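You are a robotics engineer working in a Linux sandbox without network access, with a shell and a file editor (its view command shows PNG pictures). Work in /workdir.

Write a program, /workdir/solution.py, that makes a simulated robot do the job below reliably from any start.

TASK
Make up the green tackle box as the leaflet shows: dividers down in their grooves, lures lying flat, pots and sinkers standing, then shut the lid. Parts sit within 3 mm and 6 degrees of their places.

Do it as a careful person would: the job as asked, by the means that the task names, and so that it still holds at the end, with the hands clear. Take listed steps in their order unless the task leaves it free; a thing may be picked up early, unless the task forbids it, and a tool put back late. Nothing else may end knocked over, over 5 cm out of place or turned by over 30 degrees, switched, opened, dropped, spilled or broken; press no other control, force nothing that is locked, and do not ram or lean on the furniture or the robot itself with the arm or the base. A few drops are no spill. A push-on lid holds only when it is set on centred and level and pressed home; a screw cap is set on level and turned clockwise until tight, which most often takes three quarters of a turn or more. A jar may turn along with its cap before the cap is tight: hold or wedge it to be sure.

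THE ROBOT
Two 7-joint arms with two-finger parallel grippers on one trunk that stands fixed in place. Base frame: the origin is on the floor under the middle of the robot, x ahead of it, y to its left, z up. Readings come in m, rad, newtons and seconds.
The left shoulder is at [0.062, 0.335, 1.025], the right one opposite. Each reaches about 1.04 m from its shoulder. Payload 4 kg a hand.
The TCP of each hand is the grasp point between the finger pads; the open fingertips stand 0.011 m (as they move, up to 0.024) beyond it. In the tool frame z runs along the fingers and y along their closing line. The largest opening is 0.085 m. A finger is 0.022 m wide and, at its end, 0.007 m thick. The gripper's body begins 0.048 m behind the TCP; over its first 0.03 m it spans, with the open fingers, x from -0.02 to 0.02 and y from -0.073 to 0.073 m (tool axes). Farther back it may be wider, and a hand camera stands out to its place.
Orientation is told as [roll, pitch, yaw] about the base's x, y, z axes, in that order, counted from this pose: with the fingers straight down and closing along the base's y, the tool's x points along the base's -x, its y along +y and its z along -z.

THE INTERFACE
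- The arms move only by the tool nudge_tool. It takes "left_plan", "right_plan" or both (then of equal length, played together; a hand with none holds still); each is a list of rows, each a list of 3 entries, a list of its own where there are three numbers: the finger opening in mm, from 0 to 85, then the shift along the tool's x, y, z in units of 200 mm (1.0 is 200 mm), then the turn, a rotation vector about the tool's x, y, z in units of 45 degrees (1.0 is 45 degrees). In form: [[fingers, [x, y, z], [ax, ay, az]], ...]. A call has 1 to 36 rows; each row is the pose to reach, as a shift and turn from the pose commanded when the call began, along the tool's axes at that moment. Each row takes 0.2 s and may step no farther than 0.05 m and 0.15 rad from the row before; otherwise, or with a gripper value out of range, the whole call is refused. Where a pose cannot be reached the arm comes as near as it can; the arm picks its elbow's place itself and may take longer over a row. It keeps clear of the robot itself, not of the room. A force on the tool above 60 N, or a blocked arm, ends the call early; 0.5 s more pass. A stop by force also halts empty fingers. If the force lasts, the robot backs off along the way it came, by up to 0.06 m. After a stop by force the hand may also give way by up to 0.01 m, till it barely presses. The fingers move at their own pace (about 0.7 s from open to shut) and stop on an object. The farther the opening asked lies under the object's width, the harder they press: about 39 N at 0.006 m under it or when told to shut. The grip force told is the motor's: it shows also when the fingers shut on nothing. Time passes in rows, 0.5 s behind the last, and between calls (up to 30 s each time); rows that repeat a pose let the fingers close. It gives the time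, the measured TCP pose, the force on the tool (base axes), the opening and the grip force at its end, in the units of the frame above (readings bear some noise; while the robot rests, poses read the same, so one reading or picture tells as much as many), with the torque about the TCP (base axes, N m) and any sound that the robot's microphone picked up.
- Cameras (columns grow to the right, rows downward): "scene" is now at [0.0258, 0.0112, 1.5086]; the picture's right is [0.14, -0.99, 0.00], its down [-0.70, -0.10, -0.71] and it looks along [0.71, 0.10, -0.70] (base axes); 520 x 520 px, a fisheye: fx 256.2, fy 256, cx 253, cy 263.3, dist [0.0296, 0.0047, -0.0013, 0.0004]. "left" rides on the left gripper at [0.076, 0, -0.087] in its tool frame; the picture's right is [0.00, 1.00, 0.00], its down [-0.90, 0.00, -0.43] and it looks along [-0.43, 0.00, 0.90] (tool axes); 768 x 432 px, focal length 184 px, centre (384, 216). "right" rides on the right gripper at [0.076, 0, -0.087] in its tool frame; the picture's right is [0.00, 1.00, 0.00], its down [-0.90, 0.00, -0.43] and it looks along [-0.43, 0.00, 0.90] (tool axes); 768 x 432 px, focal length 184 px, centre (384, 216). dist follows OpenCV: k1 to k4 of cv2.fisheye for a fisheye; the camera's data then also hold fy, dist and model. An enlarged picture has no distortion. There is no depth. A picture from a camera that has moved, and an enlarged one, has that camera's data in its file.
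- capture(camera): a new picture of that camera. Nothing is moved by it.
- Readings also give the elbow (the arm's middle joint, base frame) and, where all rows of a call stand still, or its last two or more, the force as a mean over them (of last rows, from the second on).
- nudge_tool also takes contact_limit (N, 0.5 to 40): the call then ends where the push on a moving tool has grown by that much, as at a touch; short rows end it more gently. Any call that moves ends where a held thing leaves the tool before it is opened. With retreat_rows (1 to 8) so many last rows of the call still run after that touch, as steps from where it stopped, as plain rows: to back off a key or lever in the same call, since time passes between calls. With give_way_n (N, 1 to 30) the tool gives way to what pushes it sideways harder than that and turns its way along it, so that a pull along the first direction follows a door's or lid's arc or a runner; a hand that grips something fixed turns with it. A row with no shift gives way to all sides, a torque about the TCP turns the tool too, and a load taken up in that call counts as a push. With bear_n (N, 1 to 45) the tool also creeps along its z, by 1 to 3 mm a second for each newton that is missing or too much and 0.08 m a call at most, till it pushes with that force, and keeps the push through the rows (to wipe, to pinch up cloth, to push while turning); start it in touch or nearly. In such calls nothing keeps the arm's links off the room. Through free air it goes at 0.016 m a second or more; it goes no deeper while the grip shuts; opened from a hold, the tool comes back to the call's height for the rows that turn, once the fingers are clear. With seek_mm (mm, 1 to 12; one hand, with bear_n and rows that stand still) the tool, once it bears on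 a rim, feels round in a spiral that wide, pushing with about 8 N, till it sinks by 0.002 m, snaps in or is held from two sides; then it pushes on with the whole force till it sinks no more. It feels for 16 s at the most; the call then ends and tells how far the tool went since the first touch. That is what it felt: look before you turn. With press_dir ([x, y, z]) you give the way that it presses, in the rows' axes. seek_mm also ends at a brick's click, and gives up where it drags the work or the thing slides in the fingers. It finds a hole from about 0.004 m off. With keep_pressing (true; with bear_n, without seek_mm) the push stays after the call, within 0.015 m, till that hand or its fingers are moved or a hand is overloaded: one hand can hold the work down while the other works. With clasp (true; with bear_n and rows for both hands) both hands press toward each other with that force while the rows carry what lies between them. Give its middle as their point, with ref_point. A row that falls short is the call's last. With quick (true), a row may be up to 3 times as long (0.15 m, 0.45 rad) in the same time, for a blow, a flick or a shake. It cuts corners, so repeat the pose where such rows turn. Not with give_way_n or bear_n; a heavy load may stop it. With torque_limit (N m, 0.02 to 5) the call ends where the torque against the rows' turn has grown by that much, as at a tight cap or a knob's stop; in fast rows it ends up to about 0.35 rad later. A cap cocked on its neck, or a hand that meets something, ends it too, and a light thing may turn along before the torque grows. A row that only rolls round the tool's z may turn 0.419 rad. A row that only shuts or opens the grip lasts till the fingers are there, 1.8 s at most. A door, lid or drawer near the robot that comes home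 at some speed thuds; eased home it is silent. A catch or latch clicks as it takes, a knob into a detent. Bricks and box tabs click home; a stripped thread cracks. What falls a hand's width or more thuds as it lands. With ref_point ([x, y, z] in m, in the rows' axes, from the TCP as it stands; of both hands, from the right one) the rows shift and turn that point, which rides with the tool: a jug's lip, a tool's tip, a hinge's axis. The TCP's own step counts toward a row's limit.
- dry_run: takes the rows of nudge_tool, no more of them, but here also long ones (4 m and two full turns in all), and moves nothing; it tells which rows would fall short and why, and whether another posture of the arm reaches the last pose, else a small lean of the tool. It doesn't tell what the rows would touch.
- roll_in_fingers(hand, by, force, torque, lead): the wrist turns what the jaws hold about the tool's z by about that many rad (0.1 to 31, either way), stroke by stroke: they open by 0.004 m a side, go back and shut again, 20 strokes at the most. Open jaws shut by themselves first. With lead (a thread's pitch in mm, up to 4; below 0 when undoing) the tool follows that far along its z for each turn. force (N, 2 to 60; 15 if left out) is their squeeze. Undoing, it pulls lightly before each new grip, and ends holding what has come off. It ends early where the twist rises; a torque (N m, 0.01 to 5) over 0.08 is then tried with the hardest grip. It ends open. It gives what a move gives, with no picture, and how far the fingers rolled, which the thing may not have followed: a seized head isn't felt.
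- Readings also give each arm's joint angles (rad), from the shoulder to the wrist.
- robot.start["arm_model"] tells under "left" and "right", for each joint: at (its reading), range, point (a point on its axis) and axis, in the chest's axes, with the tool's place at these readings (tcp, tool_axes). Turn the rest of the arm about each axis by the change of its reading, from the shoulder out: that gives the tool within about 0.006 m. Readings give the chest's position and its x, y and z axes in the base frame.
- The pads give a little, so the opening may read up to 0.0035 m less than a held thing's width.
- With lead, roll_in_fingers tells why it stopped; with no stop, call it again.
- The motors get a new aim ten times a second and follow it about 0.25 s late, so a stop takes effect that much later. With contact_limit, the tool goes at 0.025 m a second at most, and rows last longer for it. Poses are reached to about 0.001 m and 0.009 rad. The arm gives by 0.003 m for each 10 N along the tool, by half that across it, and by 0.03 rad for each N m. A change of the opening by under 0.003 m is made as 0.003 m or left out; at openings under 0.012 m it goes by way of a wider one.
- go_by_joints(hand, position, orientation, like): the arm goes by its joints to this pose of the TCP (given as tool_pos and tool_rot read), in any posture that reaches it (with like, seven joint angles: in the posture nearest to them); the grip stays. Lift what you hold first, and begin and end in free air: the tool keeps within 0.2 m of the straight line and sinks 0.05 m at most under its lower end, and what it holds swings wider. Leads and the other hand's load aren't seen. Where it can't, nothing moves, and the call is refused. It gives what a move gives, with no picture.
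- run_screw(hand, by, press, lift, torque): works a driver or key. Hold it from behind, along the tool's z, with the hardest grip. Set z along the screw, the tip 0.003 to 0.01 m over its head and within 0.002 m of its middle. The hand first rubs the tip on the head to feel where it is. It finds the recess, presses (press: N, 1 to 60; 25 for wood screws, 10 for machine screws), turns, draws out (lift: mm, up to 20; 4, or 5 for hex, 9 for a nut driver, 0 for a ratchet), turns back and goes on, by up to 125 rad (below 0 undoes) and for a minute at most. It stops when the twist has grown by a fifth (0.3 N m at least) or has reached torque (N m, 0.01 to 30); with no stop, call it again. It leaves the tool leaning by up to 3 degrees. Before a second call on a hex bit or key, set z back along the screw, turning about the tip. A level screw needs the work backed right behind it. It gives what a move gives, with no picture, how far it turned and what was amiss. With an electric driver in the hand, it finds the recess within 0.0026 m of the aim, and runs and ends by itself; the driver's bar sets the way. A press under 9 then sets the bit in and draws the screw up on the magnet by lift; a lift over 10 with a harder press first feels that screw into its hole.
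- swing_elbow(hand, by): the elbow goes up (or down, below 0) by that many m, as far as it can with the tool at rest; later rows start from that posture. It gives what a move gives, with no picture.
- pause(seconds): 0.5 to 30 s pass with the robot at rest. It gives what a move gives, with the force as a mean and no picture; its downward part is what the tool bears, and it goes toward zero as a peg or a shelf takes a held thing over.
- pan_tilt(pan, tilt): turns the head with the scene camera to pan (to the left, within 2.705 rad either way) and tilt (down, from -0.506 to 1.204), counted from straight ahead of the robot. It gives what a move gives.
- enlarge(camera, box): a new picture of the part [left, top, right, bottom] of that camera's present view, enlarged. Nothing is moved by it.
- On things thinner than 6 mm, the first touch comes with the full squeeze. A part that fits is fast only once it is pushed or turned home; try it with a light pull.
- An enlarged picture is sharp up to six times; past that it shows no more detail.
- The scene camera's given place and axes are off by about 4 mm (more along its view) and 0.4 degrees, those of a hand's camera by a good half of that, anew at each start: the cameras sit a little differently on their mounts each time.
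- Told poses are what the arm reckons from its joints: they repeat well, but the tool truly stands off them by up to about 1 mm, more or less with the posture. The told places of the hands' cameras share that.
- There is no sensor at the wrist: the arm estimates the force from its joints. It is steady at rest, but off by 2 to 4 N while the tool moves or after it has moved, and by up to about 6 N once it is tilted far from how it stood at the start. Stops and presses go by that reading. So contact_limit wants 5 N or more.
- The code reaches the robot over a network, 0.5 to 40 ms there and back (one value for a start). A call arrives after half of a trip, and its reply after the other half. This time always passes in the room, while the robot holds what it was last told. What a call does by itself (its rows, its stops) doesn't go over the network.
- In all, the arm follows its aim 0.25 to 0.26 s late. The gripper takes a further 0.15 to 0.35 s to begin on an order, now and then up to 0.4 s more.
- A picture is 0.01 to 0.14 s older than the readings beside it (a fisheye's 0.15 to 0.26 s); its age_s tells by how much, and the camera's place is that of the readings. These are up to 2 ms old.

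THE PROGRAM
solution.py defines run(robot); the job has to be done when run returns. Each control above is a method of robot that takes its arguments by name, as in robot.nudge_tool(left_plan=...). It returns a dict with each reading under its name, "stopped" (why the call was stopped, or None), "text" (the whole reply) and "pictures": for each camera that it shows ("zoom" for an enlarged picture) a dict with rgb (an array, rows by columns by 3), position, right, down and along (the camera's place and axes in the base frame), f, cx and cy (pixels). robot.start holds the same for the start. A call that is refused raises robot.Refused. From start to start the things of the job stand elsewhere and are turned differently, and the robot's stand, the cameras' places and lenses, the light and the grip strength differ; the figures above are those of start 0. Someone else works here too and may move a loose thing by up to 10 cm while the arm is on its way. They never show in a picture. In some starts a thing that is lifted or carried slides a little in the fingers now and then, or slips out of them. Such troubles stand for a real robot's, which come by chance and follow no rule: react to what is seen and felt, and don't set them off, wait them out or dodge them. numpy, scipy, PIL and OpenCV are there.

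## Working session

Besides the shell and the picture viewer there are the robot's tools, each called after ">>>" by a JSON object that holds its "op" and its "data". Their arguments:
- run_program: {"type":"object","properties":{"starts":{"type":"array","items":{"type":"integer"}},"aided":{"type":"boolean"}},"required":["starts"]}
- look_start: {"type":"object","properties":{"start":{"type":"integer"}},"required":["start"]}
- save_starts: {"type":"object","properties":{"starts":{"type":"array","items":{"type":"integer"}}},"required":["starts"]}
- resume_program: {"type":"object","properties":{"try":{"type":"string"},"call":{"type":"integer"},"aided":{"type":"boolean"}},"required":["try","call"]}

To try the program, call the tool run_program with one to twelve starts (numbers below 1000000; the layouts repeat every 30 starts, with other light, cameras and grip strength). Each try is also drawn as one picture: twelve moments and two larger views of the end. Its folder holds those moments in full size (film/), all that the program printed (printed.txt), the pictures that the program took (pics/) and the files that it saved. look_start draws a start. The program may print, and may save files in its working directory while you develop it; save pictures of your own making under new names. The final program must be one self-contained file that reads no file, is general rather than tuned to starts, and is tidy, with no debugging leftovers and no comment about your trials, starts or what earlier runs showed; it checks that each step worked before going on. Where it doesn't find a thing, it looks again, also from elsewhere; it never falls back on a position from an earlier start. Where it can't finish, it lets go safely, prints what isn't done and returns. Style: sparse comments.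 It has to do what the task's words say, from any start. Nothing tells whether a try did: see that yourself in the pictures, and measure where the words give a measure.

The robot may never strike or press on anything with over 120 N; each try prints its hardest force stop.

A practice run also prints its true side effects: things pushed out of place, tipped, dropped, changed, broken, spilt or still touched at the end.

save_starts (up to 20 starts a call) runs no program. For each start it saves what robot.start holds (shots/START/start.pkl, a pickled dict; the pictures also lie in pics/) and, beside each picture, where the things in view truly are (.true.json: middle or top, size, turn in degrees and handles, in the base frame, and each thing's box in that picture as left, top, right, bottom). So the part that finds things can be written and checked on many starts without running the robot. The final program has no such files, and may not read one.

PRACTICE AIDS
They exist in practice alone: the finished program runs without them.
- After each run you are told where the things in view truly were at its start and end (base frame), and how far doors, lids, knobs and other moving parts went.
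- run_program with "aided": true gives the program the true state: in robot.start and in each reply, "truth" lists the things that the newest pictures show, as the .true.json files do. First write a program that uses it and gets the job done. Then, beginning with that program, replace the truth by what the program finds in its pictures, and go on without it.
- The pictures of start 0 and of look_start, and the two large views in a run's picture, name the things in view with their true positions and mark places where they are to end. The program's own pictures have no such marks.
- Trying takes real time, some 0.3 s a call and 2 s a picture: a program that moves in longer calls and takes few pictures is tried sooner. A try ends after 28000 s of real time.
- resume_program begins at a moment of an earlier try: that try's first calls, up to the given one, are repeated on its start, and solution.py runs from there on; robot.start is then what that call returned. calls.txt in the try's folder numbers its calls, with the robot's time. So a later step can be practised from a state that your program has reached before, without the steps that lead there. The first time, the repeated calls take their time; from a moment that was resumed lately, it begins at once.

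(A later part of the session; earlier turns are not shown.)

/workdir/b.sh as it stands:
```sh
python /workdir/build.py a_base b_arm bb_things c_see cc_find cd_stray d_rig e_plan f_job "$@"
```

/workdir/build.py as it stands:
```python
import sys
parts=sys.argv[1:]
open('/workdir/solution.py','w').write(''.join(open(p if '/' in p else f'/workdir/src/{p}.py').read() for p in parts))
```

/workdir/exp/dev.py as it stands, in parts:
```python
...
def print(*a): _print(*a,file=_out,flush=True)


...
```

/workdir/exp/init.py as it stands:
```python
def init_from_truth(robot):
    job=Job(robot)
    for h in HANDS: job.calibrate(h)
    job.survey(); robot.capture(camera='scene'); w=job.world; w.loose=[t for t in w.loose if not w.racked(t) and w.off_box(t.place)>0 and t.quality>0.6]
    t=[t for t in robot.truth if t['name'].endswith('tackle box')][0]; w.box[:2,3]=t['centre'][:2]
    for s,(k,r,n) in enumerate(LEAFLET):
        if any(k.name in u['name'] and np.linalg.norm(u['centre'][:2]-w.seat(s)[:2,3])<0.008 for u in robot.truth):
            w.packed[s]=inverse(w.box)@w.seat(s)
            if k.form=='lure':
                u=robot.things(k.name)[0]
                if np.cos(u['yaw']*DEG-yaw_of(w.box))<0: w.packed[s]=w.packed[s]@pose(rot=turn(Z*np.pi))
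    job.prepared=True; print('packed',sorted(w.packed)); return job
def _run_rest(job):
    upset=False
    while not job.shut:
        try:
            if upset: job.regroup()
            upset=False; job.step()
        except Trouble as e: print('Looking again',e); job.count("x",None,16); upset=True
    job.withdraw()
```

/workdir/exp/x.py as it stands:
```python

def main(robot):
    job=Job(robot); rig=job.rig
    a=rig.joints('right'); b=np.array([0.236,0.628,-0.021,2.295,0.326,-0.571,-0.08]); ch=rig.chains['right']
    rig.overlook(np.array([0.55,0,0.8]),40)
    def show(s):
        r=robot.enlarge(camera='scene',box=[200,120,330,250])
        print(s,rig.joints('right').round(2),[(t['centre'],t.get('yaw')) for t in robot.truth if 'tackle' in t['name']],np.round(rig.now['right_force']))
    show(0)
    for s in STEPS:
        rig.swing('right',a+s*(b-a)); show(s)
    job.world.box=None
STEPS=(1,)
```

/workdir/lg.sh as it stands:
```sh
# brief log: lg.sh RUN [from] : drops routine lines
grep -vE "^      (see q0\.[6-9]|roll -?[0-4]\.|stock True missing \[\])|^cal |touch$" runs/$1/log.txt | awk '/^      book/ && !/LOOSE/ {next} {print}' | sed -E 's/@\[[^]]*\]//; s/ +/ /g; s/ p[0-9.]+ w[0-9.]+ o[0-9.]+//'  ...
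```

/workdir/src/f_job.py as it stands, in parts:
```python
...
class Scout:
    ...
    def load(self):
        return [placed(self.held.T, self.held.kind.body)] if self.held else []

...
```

>>> {"op": "resume_program", "data": {"try": "051_start161", "call": 467, "aided": true}}

```text
start 161: the program ran to its end; ended at 552 s after 9 calls; force stops 0; side effects: none; picture: runs/055_start161/film.png
truly, at the start (base frame, m): green tackle box middle [0.609, 0.071, 0.757], turned 128.0 degrees; box divider middle [0.449, 0.439, 0.761], turned -90.0 degrees; box divider middle [0.449, 0.405, 0.761], turned -90.0 degrees; box divider middle [0.449, 0.371, 0.761], turned -90.0 degrees; box divider middle [0.45, 0.337, 0.761], turned -90.0 degrees; box divider middle [0.45, 0.303, 0.761], turned -90.0 degrees; box divider middle [0.45, 0.269, 0.761], turned -90.0 degrees; green minnow lure middle [0.594, 0.454, 0.748], turned 27.0 degrees; white popper lure middle [0.597, 0.286, 0.748], turned 76.0 degrees; orange crank lure middle [0.681, 0.3, 0.748], turned -78.0 degrees; yellow shot pot middle [0.822, -0.015, 0.753], turned 19.0 degrees; blue swivel pot middle [0.439, -0.211, 0.753], turned -48.0 degrees; red bead pot middle [0.427, -0.116, 0.753], turned 6.0 degrees; bell sinker middle [0.568, -0.142, 0.753], turned 139.0 degrees; bell sinker middle [0.688, -0.118, 0.753], turned -101.0 degrees; bell sinker middle [0.452, -0.274, 0.753], turned -142.0 degrees
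truly, at the end (base frame, m): green tackle box middle [0.61, 0.071, 0.757], turned 128.0 degrees; box divider middle [0.601, 0.033, 0.759], turned -52.0 degrees; box divider middle [0.543, 0.109, 0.759], turned -52.0 degrees; box divider middle [0.663, 0.051, 0.759], turned -52.0 degrees; box divider middle [0.692, 0.013, 0.759], turned 128.0 degrees; box divider middle [0.618, 0.108, 0.759], turned -51.0 degrees; box divider middle [0.528, 0.128, 0.759], turned -52.0 degrees; green minnow lure middle [0.632, -0.004, 0.752], turned -52.0 degrees; white popper lure middle [0.59, 0.144, 0.752], turned -53.0 degrees; orange crank lure middle [0.641, 0.079, 0.752], turned -53.0 degrees; yellow shot pot middle [0.587, 0.052, 0.757], turned -83.0 degrees; blue swivel pot middle [0.557, 0.09, 0.757], turned 39.0 degrees; red bead pot middle [0.678, 0.032, 0.757], turned 37.0 degrees; bell sinker middle [0.568, -0.142, 0.753], turned 139.0 degrees; bell sinker middle [0.688, -0.118, 0.753], turned -101.0 degrees; bell sinker middle [0.452, -0.274, 0.753], turned -142.0 degrees
```

```bash
cd /workdir; cat runs/055_start161/log.txt | cut -c1-170; cat runs/055_start161/calls.txt | tail -9 | tr '\n' ';'; python - <<'E'
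import pickle,numpy as np,cv2
L=pickle.load(open('/workdir/runs/051_start161/log.pkl','rb'))
E={e['n']:e for e in L if 'pic' in e}
for n in (469,471,682): print(n,{k:v for k,v in E[n]['read'].items() if k.startswith(E[n]['cam']) and ('force' in k or 'tool' in k or 'joint' in k)}, E[n]['pic'].get('age_s'))
E
ls runs/051_start161/pics | head -5; ls runs/051_start161/pics | wc -l; sed -i 's/^STEPS=.*/STEPS=()/' exp/x.py; sh b.sh exp/dev.py exp/init.py exp/x.py
```

```text
0 [ 0.06  0.    0.06  1.45 -0.    1.6   0.93] [([0.61, 0.071, 0.757], 128.0)] [0. 0. 0.]
1 [ 0.21  0.63 -0.06  2.29  0.3  -0.55 -0.05] [([0.61, 0.071, 0.757], 128.0)] [ 2. -1.  2.]
468 544.1 s capture;469 544.2 s capture;470 545.2 s pan_tilt;471 545.2 s capture;472 545.3 s enlarge;473 545.3 s enlarge;474 552.3 s go_by_joints;475 552.3 s enlarge;476 552.3 s capture;469 {'right_tool_pos': [0.5551, -0.1424, 0.8395], 'right_tool_rot': [0.001, 0.784, -2.625], 'right_force': [1.4, -1.0, 1.2], 'right_grip_force': 0.1, 'right_joint angles': [0.236, 0.628, -0.021, 2.295, 0.326, -0.571, -0.08]} 0.092
471 {'right_tool_pos': [0.5607, -0.1457, 0.795], 'right_tool_rot': [0.002, 0.785, -2.623], 'right_force': [1.7, -1.3, 1.7], 'right_grip_force': 0.1, 'right_joint angles': [0.241, 0.77, 0.003, 2.286, 0.305, -0.703, -0.038], "right joints allow a turn about the tool's z of": [5.411, -4.887]} 0.083
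682 {'left_tool_pos': [0.4338, -0.0526, 0.839], 'left_tool_rot': [-0.003, 0.01, 0.628], 'left_force': [-0.8, 0.3, -0.6], 'left_grip_force': 0.1, 'left_joint angles': [0.771, 0.737, -0.03, 1.477, 0.01, 0.927, 1.714], "left joints allow a turn about the tool's z of": [2.094, -5.585]} 0.085
000_left.json
000_left.png
000_right.json
000_right.png
000_scene.json
960
```

>>> {"op": "resume_program", "data": {"try": "051_start161", "call": 468, "aided": true}}

```text
start 161: the program ran to its end; ended at 552 s after 7 calls; force stops 0; side effects: none; picture: runs/056_start161/film.png
truly, at the start (base frame, m): green tackle box middle [0.609, 0.071, 0.757], turned 128.0 degrees; box divider middle [0.449, 0.439, 0.761], turned -90.0 degrees; box divider middle [0.449, 0.405, 0.761], turned -90.0 degrees; box divider middle [0.449, 0.371, 0.761], turned -90.0 degrees; box divider middle [0.45, 0.337, 0.761], turned -90.0 degrees; box divider middle [0.45, 0.303, 0.761], turned -90.0 degrees; box divider middle [0.45, 0.269, 0.761], turned -90.0 degrees; green minnow lure middle [0.594, 0.454, 0.748], turned 27.0 degrees; white popper lure middle [0.597, 0.286, 0.748], turned 76.0 degrees; orange crank lure middle [0.681, 0.3, 0.748], turned -78.0 degrees; yellow shot pot middle [0.822, -0.015, 0.753], turned 19.0 degrees; blue swivel pot middle [0.439, -0.211, 0.753], turned -48.0 degrees; red bead pot middle [0.427, -0.116, 0.753], turned 6.0 degrees; bell sinker middle [0.568, -0.142, 0.753], turned 139.0 degrees; bell sinker middle [0.688, -0.118, 0.753], turned -101.0 degrees; bell sinker middle [0.452, -0.274, 0.753], turned -142.0 degrees
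truly, at the end (base frame, m): green tackle box middle [0.61, 0.071, 0.757], turned 128.0 degrees; box divider middle [0.601, 0.033, 0.759], turned -52.0 degrees; box divider middle [0.543, 0.109, 0.759], turned -52.0 degrees; box divider middle [0.663, 0.051, 0.759], turned -52.0 degrees; box divider middle [0.692, 0.013, 0.759], turned 128.0 degrees; box divider middle [0.618, 0.108, 0.759], turned -51.0 degrees; box divider middle [0.528, 0.128, 0.759], turned -52.0 degrees; green minnow lure middle [0.632, -0.004, 0.752], turned -52.0 degrees; white popper lure middle [0.59, 0.144, 0.752], turned -53.0 degrees; orange crank lure middle [0.641, 0.079, 0.752], turned -53.0 degrees; yellow shot pot middle [0.587, 0.052, 0.757], turned -83.0 degrees; blue swivel pot middle [0.557, 0.09, 0.757], turned 39.0 degrees; red bead pot middle [0.678, 0.032, 0.757], turned 37.0 degrees; bell sinker middle [0.568, -0.142, 0.753], turned 139.0 degrees; bell sinker middle [0.688, -0.118, 0.753], turned -101.0 degrees; bell sinker middle [0.452, -0.274, 0.753], turned -142.0 degrees
```

```bash
cd /workdir; W=120 sh lg.sh 051_start161 | grep -vE "^ *pinch|survey|^ book|locate|inspect$|stock" | sed 's/ like[0-9.na]*//g' | sed -n '/^\[876 \|^\[867 /,$p' | head -70; python t32.py 051_start161 860 1500 | cut -c1-200 | head -20
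```

```text
[867 1466s] put right p-0.5 w20 o29 lean0
 [868 1468s] stopped (right hand): the held thing left the tool
Looking again: stopped (right hand): the held thing left the tool; the commanded pose is now the measured one
 book 0 [-0.
[903 1548s] clear red bead pot box[-75. -39. 17.]
[903 1548s] coax red bead pot box[-75. -39. 17.] left lean0 [-0.01 -0.002 0. ]
 book 0 [-0.
[940 1666s] clear red bead pot box[-75. -39. 17.]
[940 1666s] coax red bead pot box[-75. -39. 17.] left lean0 [-0.01 -0.002 0. ]
 book 0 [-0.
[977 1786s] clear red bead pot box[-75. -39. 17.]
[977 1786s] coax red bead pot box[-75. -39. 17.] left lean0 [-0.01 -0.002 0. ]
 book 0 [-1.
[1014 1904s] clear red bead pot box[-75. -39. 17.]
[1014 1904s] coax red bead pot box[-75. -39. 17.] left lean0 [-0.01 -0.002 0. ]
 book 0 [-1.
[1052 2028s] clear red bead pot box[-75. -39. 17.]
[1052 2028s] coax red bead pot box[-75. -39. 17.] left lean0 [-0.01 -0.002 0. ]
 book 0 [-0.
[1090 2143s] clear red bead pot box[-75. -39. 17.]
[1090 2143s] take divider box[-48. -30. 19.] right lean12
[1104 2193s] put right p-0.4 w2.5 o11.5 lean12
 book 0 [-1.
[1145 2281s] clear red bead pot box[-76. -39. 17.]
[1145 2281s] coax red bead pot box[-76. -39. 17.] left lean0 [-0.01 -0.002 0. ]
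 book 0 [-0.
[1184 2398s] clear red bead pot box[-75. -39. 17.]
[1184 2398s] coax red bead pot box[-75. -39. 17.] left lean0 [-0.01 -0.002 0. ]
 book 0 [-0.
[1221 2521s] clear red bead pot box[-75. -39. 17.]
[1221 2521s] coax red bead pot box[-75. -39. 17.] left lean0 [-0.01 -0.002 0. ]
 book 0 [-0.
[1261 2647s] clear red bead pot box[-74. -39. 17.]
[1261 2647s] coax red bead pot box[-74. -39. 17.] left lean0 [-0.009 -0.003 0. ]
 book 0 [-1.
[1302 2772s] clear red bead pot box[-75. -39. 17.]
[1302 2772s] coax red bead pot box[-75. -39. 17.] left lean0 [-0.01 -0.002 0. ]
 book 0 [-0.
[1339 2893s] clear red bead pot box[-75. -39. 17.]
[1339 2893s] take divider box[-96. -30. 19.] left lean40
[1351 2941s] put left lean40
 book 0 [-0.
Stopped: dev time limit. Not done: divider, divider, orange crank, white popper, green minnow, red bead pot, sinker, sin
[1394 3033s] withdraw
END divid 0,-1,z19,t0 | divid -0,-0,z19,t0 | divid -134,172,z15,t0 | divid 125,-145,z15,t0 | divid -1,0,z19,t0 | divid 0
871 ['scan', 'survey'] BOX [0.603, 0.072] 120.0 | minno -80,44,z12 t76 y-14 | crank -5,-20,z12 t178 y-16 | shot -1,30,z17 t0 y-0 | swive 48,30,z17 t0 y-0 | bead -74,-39,z17 t0 y0
```

```bash
cd /workdir; wc -l src/*; cat b.sh
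```

```text
   151 src/a_base.py
    89 src/b_arm.py
   139 src/bb_things.py
   149 src/c_see.py
   244 src/cc_find.py
   222 src/cd_stray.py
   135 src/d_rig.py
   563 src/e_plan.py
   785 src/f_job.py
  2477 total
python /workdir/build.py a_base b_arm bb_things c_see cc_find cd_stray d_rig e_plan f_job "$@"
```

```bash
cd /workdir; sed -n 1,420p src/f_job.py
```

```text
# ---------------------------------------------------------------- looking about

class Stuck(Exception):
    """The job can't be taken any further."""


class Scout:
    """Moves the hand that is at work about the table, and keeps the world up to date."""

    def __init__(self, robot):
        self.rig, self.world = Rig(robot), World()
        self.planner = Planner(self.rig, self.world)
        self.hand, self.held, self.exit = "left", None, None
        self.doubts, self.hints, self.faces, self.tries = [], [], {}, Counter()
        self.box_in_doubt, self.box_measured = False, False

    def tool(self):
        return self.rig.tool(self.hand)

    def load(self):
        return [placed(self.held.T, self.held.kind.body)] if self.held else []

    def travel(self, hand, goal, opening=None):
        if hand != self.hand:
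            self.park()
            self.hand = hand
        if opening not in (None, self.rig.asked[hand]):
            if not self.planner.may_grip(hand, opening):
                self.park()
            self.rig.grip(hand, opening)
        if np.abs(goal - self.rig.joints(hand)).max() > 0.01:
            try:
                for q in [goal] if self.world.box is None else self.planner.route(hand, goal, self.load()):
                    self.rig.swing(hand, q)
            except Blocked:
                self.planner.shunned[hand].append(goal)
                raise

    def park(self):
        self.travel(self.hand, np.append(PARKED[:6], np.clip(self.rig.joints(self.hand)[6], -1.6, 1.6)))

    def calibrate(self, hand):
        """Finds the mount of a hand's camera, against other backgrounds if the fingers don't stand out."""
        found, q = [], self.rig.joints(hand)
        self.rig.swing(hand, PARKED + [q[0], 0, q[0], 0, 0, 0, q[6]])  # the elbow rises in its own plane, off the wall
        for roll in (np.clip(q[6], -1.6, 1.6), 0, 1.6, -1.6):
            self.travel(hand, np.append(PARKED[:6], roll))
            found.append(self.rig.calibrate(hand))
            if found[-1][0] > 0.8:
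                break
        quality, self.rig.mounts[hand] = max(found, key=lambda f: f[0])
        if quality < 0.55:
            raise Stuck(f"the {hand} camera doesn't show the fingers")

    def scan(self, camera):
        """A map of the table by the head's camera, or by that of a hand held high over it."""
        tiles = [(np.array([x, y, TABLE]), half) for x, half in ((0.38, 64), (0.72, 56)) for y in (0.36, 0, -0.36)]
        if camera == "scene":
            return Scan([self.rig.overlook(place, half) for place, half in tiles])
        above = pose((0.42, 0.17 if camera == "left" else -0.17, 1.17), DOWN)
        self.travel(camera, self.rig.chains[camera].solve(above[None], 0.0)[0][0])
        scan = Scan([self.rig.look(camera, place + corners((-200, 200), (-210, 210), 0)) for place, _ in tiles])
        scan.cover(scan.views[0].blockers[:10], 3)
        return scan

    def survey(self):
        self.park()
        for camera in ("scene",) + HANDS:
            if self.take_stock(self.scan(camera)) and self.world.rack is not None:
                return
        if self.world.box is None:
            raise Trouble("the box is not in sight")

    def take_stock(self, scan):
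        world = self.world
        if world.front is None:
            world.front, world.wall = scan.table_edges()
        scan.free &= (scan.points[..., 0] > world.front) & (scan.points[..., 1] < world.wall - 0.01)
        world.cards = world.cards or scan.cards()
        scan.free &= scan.points[..., 0] < world.back()
        for card in world.cards:
            scan.cover(placed(card, CARD_BODY), 3)
        box, lid = scan.box(world.box)
        if box is None:
            return False
        if world.box is None:
            world.box, world.lid = box, lid
        if np.any(np.array(apart(box, world.box)) > [0.011, 2.5 * DEG]) or abs(lid - world.lid) > 15 * DEG:
            world.move_box(box)
            world.lid, self.box_in_doubt, self.box_measured = lid, bool(world.packed), False
        scan.cover(placed(box, BOX_OUTSIDE), 3)
        scan.cover(placed(lid_pose(box, lid), LID_OPAQUE), 2)
        rack = scan.rack()
        if rack is not None and (world.rack is None or np.linalg.norm((rack - world.rack)[:3, 3]) > 0.03):
            world.move_rack(None)
            world.rack = rack
            world.loose += [Thing(DIVIDER, rack @ slot) for slot in RACK_SLOTS if world.missing()[DIVIDER] == len(RACK_SLOTS)]
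        if world.rack is not None:
            scan.cover(placed(world.rack, block((-98, 98), (-28, 28), (0, 36))), 3)
        world.loose = [thing for thing in world.loose if thing.sure or world.racked(thing)]
        for thing in world.loose:
            scan.cover(placed(thing.T, thing.kind.body), 9)
        for kind in KINDS:
            world.loose += scan.things(kind, world.missing()[kind], self.doubts)
        return True

    def see(self, thing, reach, spin):
        """Measures a loose thing with the hand's camera; forgets it if it isn't there."""
        world, view = self.world, self.rig.look(self.hand, thing.around(reach + 6 * MM))
        T, thing.quality = refit(thing, [view], reach, spin, [world.screens(thing)])
        if thing.quality < (0.3 if thing.kind.form == "lure" or not thing.upright else 0.4):
            world.loose.remove(thing)
            self.doubts.append(thing)
            self.suspect(thing.place)
            raise Trouble(f"the {thing.kind.name} isn't where it was")
        for other in world.loose if not thing.sure and not world.racked(thing) else ():
            if not other.sure and not world.racked(other) and other is not thing and apart(other.T, T)[0] < 0.1:
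                other.T = shifted(other.T, (T - thing.T)[:3, 3])
        thing.T, thing.sure = T, True
        return view

    def see_roll(self, lure, reach, spin):
        """How far a lure is rolled off its flat. Where its eye doesn't show, that is far."""
        view = self.see(lure, reach, spin)
        roll = find_roll(lure, view)
        roll = -28 * DEG if roll is None else np.clip(roll, -28 * DEG, 28 * DEG)
        lure.rolled = not -8 * DEG < roll < 9 * DEG
        return roll

    def see_box(self, reach, views=None):
        world = self.world
        views = views or [self.rig.look(self.hand, apply(world.box, corners((-130, 130), (-68, 68), RIM)))]
        T, quality = fit(world.box, [(view, BOX_SHAPE) for view in views],
                         shifts(reach, X, Y) + shifts(2 * MM, Z) + turns(6 * reach, Z),
                         [placed(self.tool(), blocks) for blocks in self.load()])
        if quality < 0.35 or abs(T[2, 3] - TABLE) > 5 * MM:
            raise Trouble("the box isn't where it was")
        moved, self.box_measured = self.box_measured and apart(T, world.box)[0] > 6 * MM, True
        world.move_box(T)
        if moved:
            self.box_in_doubt = bool(world.packed)
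            raise Trouble("the box has moved")

    def see_rack(self):
        world = self.world
        view = self.rig.look(self.hand, apply(world.rack, corners((-120, 120), (-45, 45), 16)))
        dividers = [(apply(inverse(world.rack) @ thing.T, cloud), cue)
                    for thing in filter(world.racked, world.loose) for cloud, cue in DIVIDER.shape[:1]]
        T, quality = fit(world.rack, [(view, RACK_SHAPE + dividers)], shifts(18 * MM, X, Y) + turns(5 * DEG, Z))
        world.move_rack(T if quality > 0.3 else None)
        if world.rack is None:
            raise Trouble("the rack isn't where it was")

    def see_lid(self, angles):
        world = self.world
        view = self.rig.look(self.hand, np.vstack([apply(lid_pose(world.box, angle), corners((-130, 130), (-135, 0), 0))
                                                   for angle in angles]))
        angle, quality = find_lid(world.box, [view], angles)
        if quality > 0.25:
            world.lid = angle

    def suspect(self, place):
        """Notes a place where something may have come to lie."""
        self.hints.append(np.append(place[:2], TABLE + 0.01))
        self.box_in_doubt |= self.world.off_box(place) < 0.08

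    def look_round(self, place, region, distance=0.1):
        """Pictures of a region from four sides."""
        hand, postures = self.planner.lookout(place, distance)
        views = []
        for q in postures[::-1] if hand and self.rig.joints(hand)[6] > 0 else postures:
            self.travel(hand, q, 85)
            views.append(self.rig.look(hand, region))
        return views

    def puzzling(self, thing):
        """Whether it takes a close look to tell which way up a thing is."""
        return not thing.upright or thing.kind in self.faces or thing.kind is DIVIDER and not self.world.racked(thing)

    def vague(self):
        """The things that a survey didn't show well enough."""
        return [thing for thing in self.world.loose
                if not (thing.sure or self.world.racked(thing)) and (thing.quality < 0.6 or self.puzzling(thing))]

    def pick_out(self, views, place):
        """Adds what is missing or vague, as far as the pictures show it; what isn't in a seat gets a closer look."""
        world, guesses = self.world, self.vague()
        world.loose = [thing for thing in world.loose if thing not in guesses]

        def credible(thing):
            near = 4 * MM if world.off_box(thing.place) < 0.02 else 0.03
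            return sum(other.kind is thing.kind and np.linalg.norm(other.place - thing.place) < near for other in self.doubts) < 3

        while found := [thing for kind in world.missing()
                        for thing in list(filter(credible, locate(kind, views, place, 0.17, world)))[:1]]:
            thing = max(found, key=lambda thing: thing.quality)
            if thing.quality < 0.7 or self.puzzling(thing):
                thing = self.examine(thing, views)
            if thing:
                world.loose.append(thing)
        for guess in guesses:
            if world.missing()[guess.kind] and all(np.linalg.norm(guess.place - thing.place) > 0.02 for thing in world.things()):
                world.loose.append(guess)

    def examine(self, thing, views):
        """The thing as it lies by close pictures from all round, or None if it isn't there."""
        close = self.look_round(thing.place, thing.around(0.02), 0.07)
        if not close and thing.quality > 0.5:
            return thing
        views = (views[-4:] if self.world.veiled(thing.place) else []) + [self.rig.look(self.hand, thing.around(0.13))]
        for again in locate(thing.kind, close + views, thing.place, 0.024, self.world) if close else ():
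            if again.kind is DIVIDER:
                again.T = righted(again, close, [self.world.screens()])
            if again.kind.form == "lure":
                again.flipped = self.wrong_side(again, close)
            return again
        self.doubts += [thing] * 3

    def wrong_side(self, lure, views):
        """Whether a lure shows no eye on top, or another pattern than it did at first."""
        if self.world.off_box(lure.place) > 0 and not any(shows_eye(lure, view) for view in views):
            return True
        patterns = [speckles(lure, view, self.world.screens()) for view in views]
        matches = [likeness(known, pattern) for known in self.faces.get(lure.kind, ()) for pattern in patterns]
        return np.isfinite(matches).any() and np.nanmax(matches) < 0.36

    def confirm(self, thing):
        """Takes a close look at a thing that the survey didn't show well."""
        self.world.loose.remove(thing)
        thing = self.examine(thing, [])
        if thing is None:
            return self.survey()
        thing.sure = True
        self.world.loose.append(thing)

    def search(self, place):
        views = self.look_round(place, place + corners((-120, 120), (-120, 120), 0))
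        if views:
            self.pick_out(views, place)
        for thing in self.world.strays():
            self.book(thing)

    def inspect(self):
        """Checks every part in the box, and finds what has strayed into it."""
        world = self.world
        middle = apply(world.box, 0.02 * Z)
        views = self.look_round(middle, apply(world.box, corners((-150, 150), (-90, 90), (0, RIM))))
        if not views:
            raise Stuck("the box is out of reach")
        self.see_box(14 * MM, views)
        world.loose = [thing for thing in world.loose if thing not in world.strays()]
        for slot in list(world.packed):
            part = world.unpack(slot)
            screens = [world.screens(part)]
            T, part.quality = refit(part, views, 5 * MM, 6 * DEG, screens, 4 * MM * (part.kind is DIVIDER))
            if part.quality > (0.4 if part.kind.form == "lure" else 0.58):
                part.T = part.T if part.kind.form == "lure" and np.all(np.array(apart(T, part.T)) < [3 * MM, 4 * DEG]) else T
            elif share_in_view(part, views, screens) > 0.3:
                world.loose.remove(part)
                self.hints.append(part.place)
        self.pick_out(views, middle)
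        for thing in world.strays():
            self.book(thing)
        self.box_in_doubt = False

    def book(self, thing, tries=0):
        """Counts a thing as packed if it sits in a seat; the more tries it has taken, the less is asked."""
        slot, seat = self.world.seating(thing)
        off, askew = apart(seat, thing.T)
        if thing.kind is DIVIDER:  # its grooves hold it sideways, and it can't sit too low
            x, _, z = (inverse(seat) @ thing.T)[:3, 3]
            off = np.hypot(x, max(z, 0)) if off < 6 * MM else off
        tries = max(tries, self.tries["pack", slot], self.tries["check", None])
        slack = np.interp(tries, [2, 5, 9], [2.2, 3, 6]) + (thing.kind is DIVIDER)
        if off < slack * MM and askew < 2 * slack * DEG and not (thing.rolled or thing.flipped):
            self.world.pack(thing, slot)
        return thing not in self.world.loose


# ---------------------------------------------------------------- handling things

class Handler(Scout):
    """Takes things and puts them down, rolls lures flat, draws the box and shuts it."""

    def __init__(self, robot):
        super().__init__(robot)
        self.hold, self.grasp, self.drawn = None, None, np.zeros(3)

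    def enter(self, stance):
        self.travel(stance.hand, stance.q, None if self.held else stance.opening)
        self.exit = self.tool()[:3, 3], unit(stance.lift)

    def leave(self):
        if self.exit:
            (place, way), self.exit = self.exit, None
            left = (place - self.tool()[:3, 3]) @ way
            for length, stride in ((min(left, 0.025), 0.008), (left - 0.025, 0.02)):
                if length > MM:
                    self.rig.nudge(self.hand, length * way, stride)

    def pinch(self, T, stance):
        """Goes in from close by and shuts the fingers on what is at T."""
        rig, hand, hold = self.rig, self.hand, stance.hold
        hold.price += 1.5  # stays on a hold that fails
        rig.settle(hand, shifted(T @ hold.tool, 0.3 * stance.lift), 0.6 * MM)
        rig.approach(hand, T @ hold.tool, 0.008)
        rig.settle(hand, T @ hold.tool, 0.5 * MM)
        asked = max(0, hold.width - hold.squeeze)
        if not asked + 0.5 + hold.squeeze / 8 < rig.grip(hand, asked) < hold.width + 4:
            rig.grip(hand, stance.opening)
            raise Trouble("the fingers didn't get the hold they were after")
        hold.price -= 1.5

    def take(self, thing, stance):
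        """Lifts a thing, unless the close look calls for another plan."""
        thing.T = stance.T
        self.enter(stance)
        if self.world.racked(thing):
            self.see_rack()
        self.note_face(thing, self.see(thing, (8 if thing.sure or self.world.racked(thing) else 22) * MM, 15 * DEG))
        if not self.planner.fits(thing, stance):
            return self.count("look", thing.kind, 12)
        self.rig.approach(self.hand, shifted(thing.T @ stance.hold.tool, 0.35 * stance.lift))
        self.note_face(thing, self.see(thing, 3 * MM, 3 * DEG))
        thing.sure = False
        self.pinch(thing.T, stance)
        self.world.loose.remove(thing)
        self.held, self.hold = Thing(thing.kind, inverse(self.tool()) @ thing.T), stance.hold
        self.grasp, self.held.flipped = self.rig.width(self.hand), thing.flipped
        self.leave()

    def note_face(self, thing, view):
        """Keeps the first pictures of a lure's upper side, to know it by after a fall."""
        if thing.kind.form == "lure" and thing.fit and len(self.faces.setdefault(thing.kind, [])) < 3 and shows_eye(thing, view):
            self.faces[thing.kind].append(speckles(thing, view, self.world.screens(thing)))

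    def count(self, what, which, most):
        self.tries[what, which] += 1
        if self.tries[what, which] > most:
            raise Stuck(f"too many tries to {what}")

    def holding(self):
        return self.held is not None and self.rig.width(self.hand) > self.rig.asked[self.hand] + 0.5 + self.hold.squeeze / 8

    def put(self, stance):
        rig, world, hand, held = self.rig, self.world, self.hand, self.held
        boxed, local = world.off_box(stance.T[:3, 3]) < 0, inverse(world.box) @ stance.T
        drop = boxed * stance.hold.drop

        def goal(above):
            return shifted(world.box @ local if boxed else stance.T, above * Z) @ inverse(held.T)

        self.enter(stance)
        if boxed:
            self.see_box(14 * MM)
            rig.approach(hand, goal(0.037 - drop))
            self.see_box(2 * MM)
            if abs(rig.width(hand) - self.grasp) > 0.9:
                raise Trouble(f"the {held.kind.name} has shifted in the fingers")
        rig.settle(hand, goal(0.035 - drop if boxed else 0.016))
        touched = rig.slide(hand, goal(-0.5 * MM if boxed else -3 * MM), 0.008, touch=7)
        short = self.tool()[2, 3] - goal(0)[2, 3]
        if touched and boxed and short > (5 if held.kind is SINKER else 20) * MM:
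            self.box_in_doubt = True
            raise Trouble(f"something is in the {held.kind.name}'s way")
        self.box_in_doubt |= boxed and short > 2 * MM
        if not self.holding():
            raise Trouble(f"the {held.kind.name} has slipped")
        thing = Thing(held.kind, goal(-drop) @ held.T, sure=not held.flipped)
        self.held = None
        world.loose.append(thing)
        rig.grip(hand, stance.opening)
        self.leave()
        if thing.sure:
            self.verify(thing)

    def carry(self, move):
        self.take(move.thing, move.pick)
        if self.held:
            self.put(move.put)

    def shove(self, thing, stance, way=None):
        """Pinches a thing and slides it along a way on the table or, with none given, to its seat."""
        rig, hand, thing.T = self.rig, stance.hand, stance.T
        self.enter(stance)
        self.see_box(14 * MM) if way is None else self.see(thing, 8 * MM, 15 * DEG)
        rig.approach(hand, shifted(thing.T @ stance.hold.tool, 0.35 * stance.lift))
        if way is None:
            self.see_box(2 * MM)
        self.see(thing, 4 * MM, 6 * DEG)
        if self.planner.fits(thing, stance):
            self.pinch(thing.T, stance)
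            thing.T = self.world.seating(thing)[1] if way is None else shifted(thing.T, way)
            try:
                rig.approach(hand, thing.T @ stance.hold.tool, 3 * MM)
                rig.settle(hand, thing.T @ stance.hold.tool, 0.5 * MM)
            finally:
                rig.grip(hand, stance.opening)
        self.leave()
        self.verify(thing)

    def verify(self, thing):
        """Measures a thing that has just been let go."""
        boxed = self.world.off_box(thing.place) < 0
        if boxed:
            self.see_box(3 * MM)
        (self.see_roll if thing.kind.form == "lure" else self.see)(thing, (6 if boxed else 12) * MM, 12 * DEG)
        self.box_in_doubt |= boxed and thing.kind.round and thing.quality < 0.6
        self.book(thing)

    def set_down(self):
        """Puts the held thing on the table, where it can be taken anew."""
        here, fixed = copy.copy(self.held), self.world.obstacles()
        here.T = self.tool() @ here.T
        for targets in self.planner.rests(here):
            stance = self.planner.puts(here.kind, self.hold, targets, fixed).get(self.hand)
            if stance:
                return self.put(stance)
```

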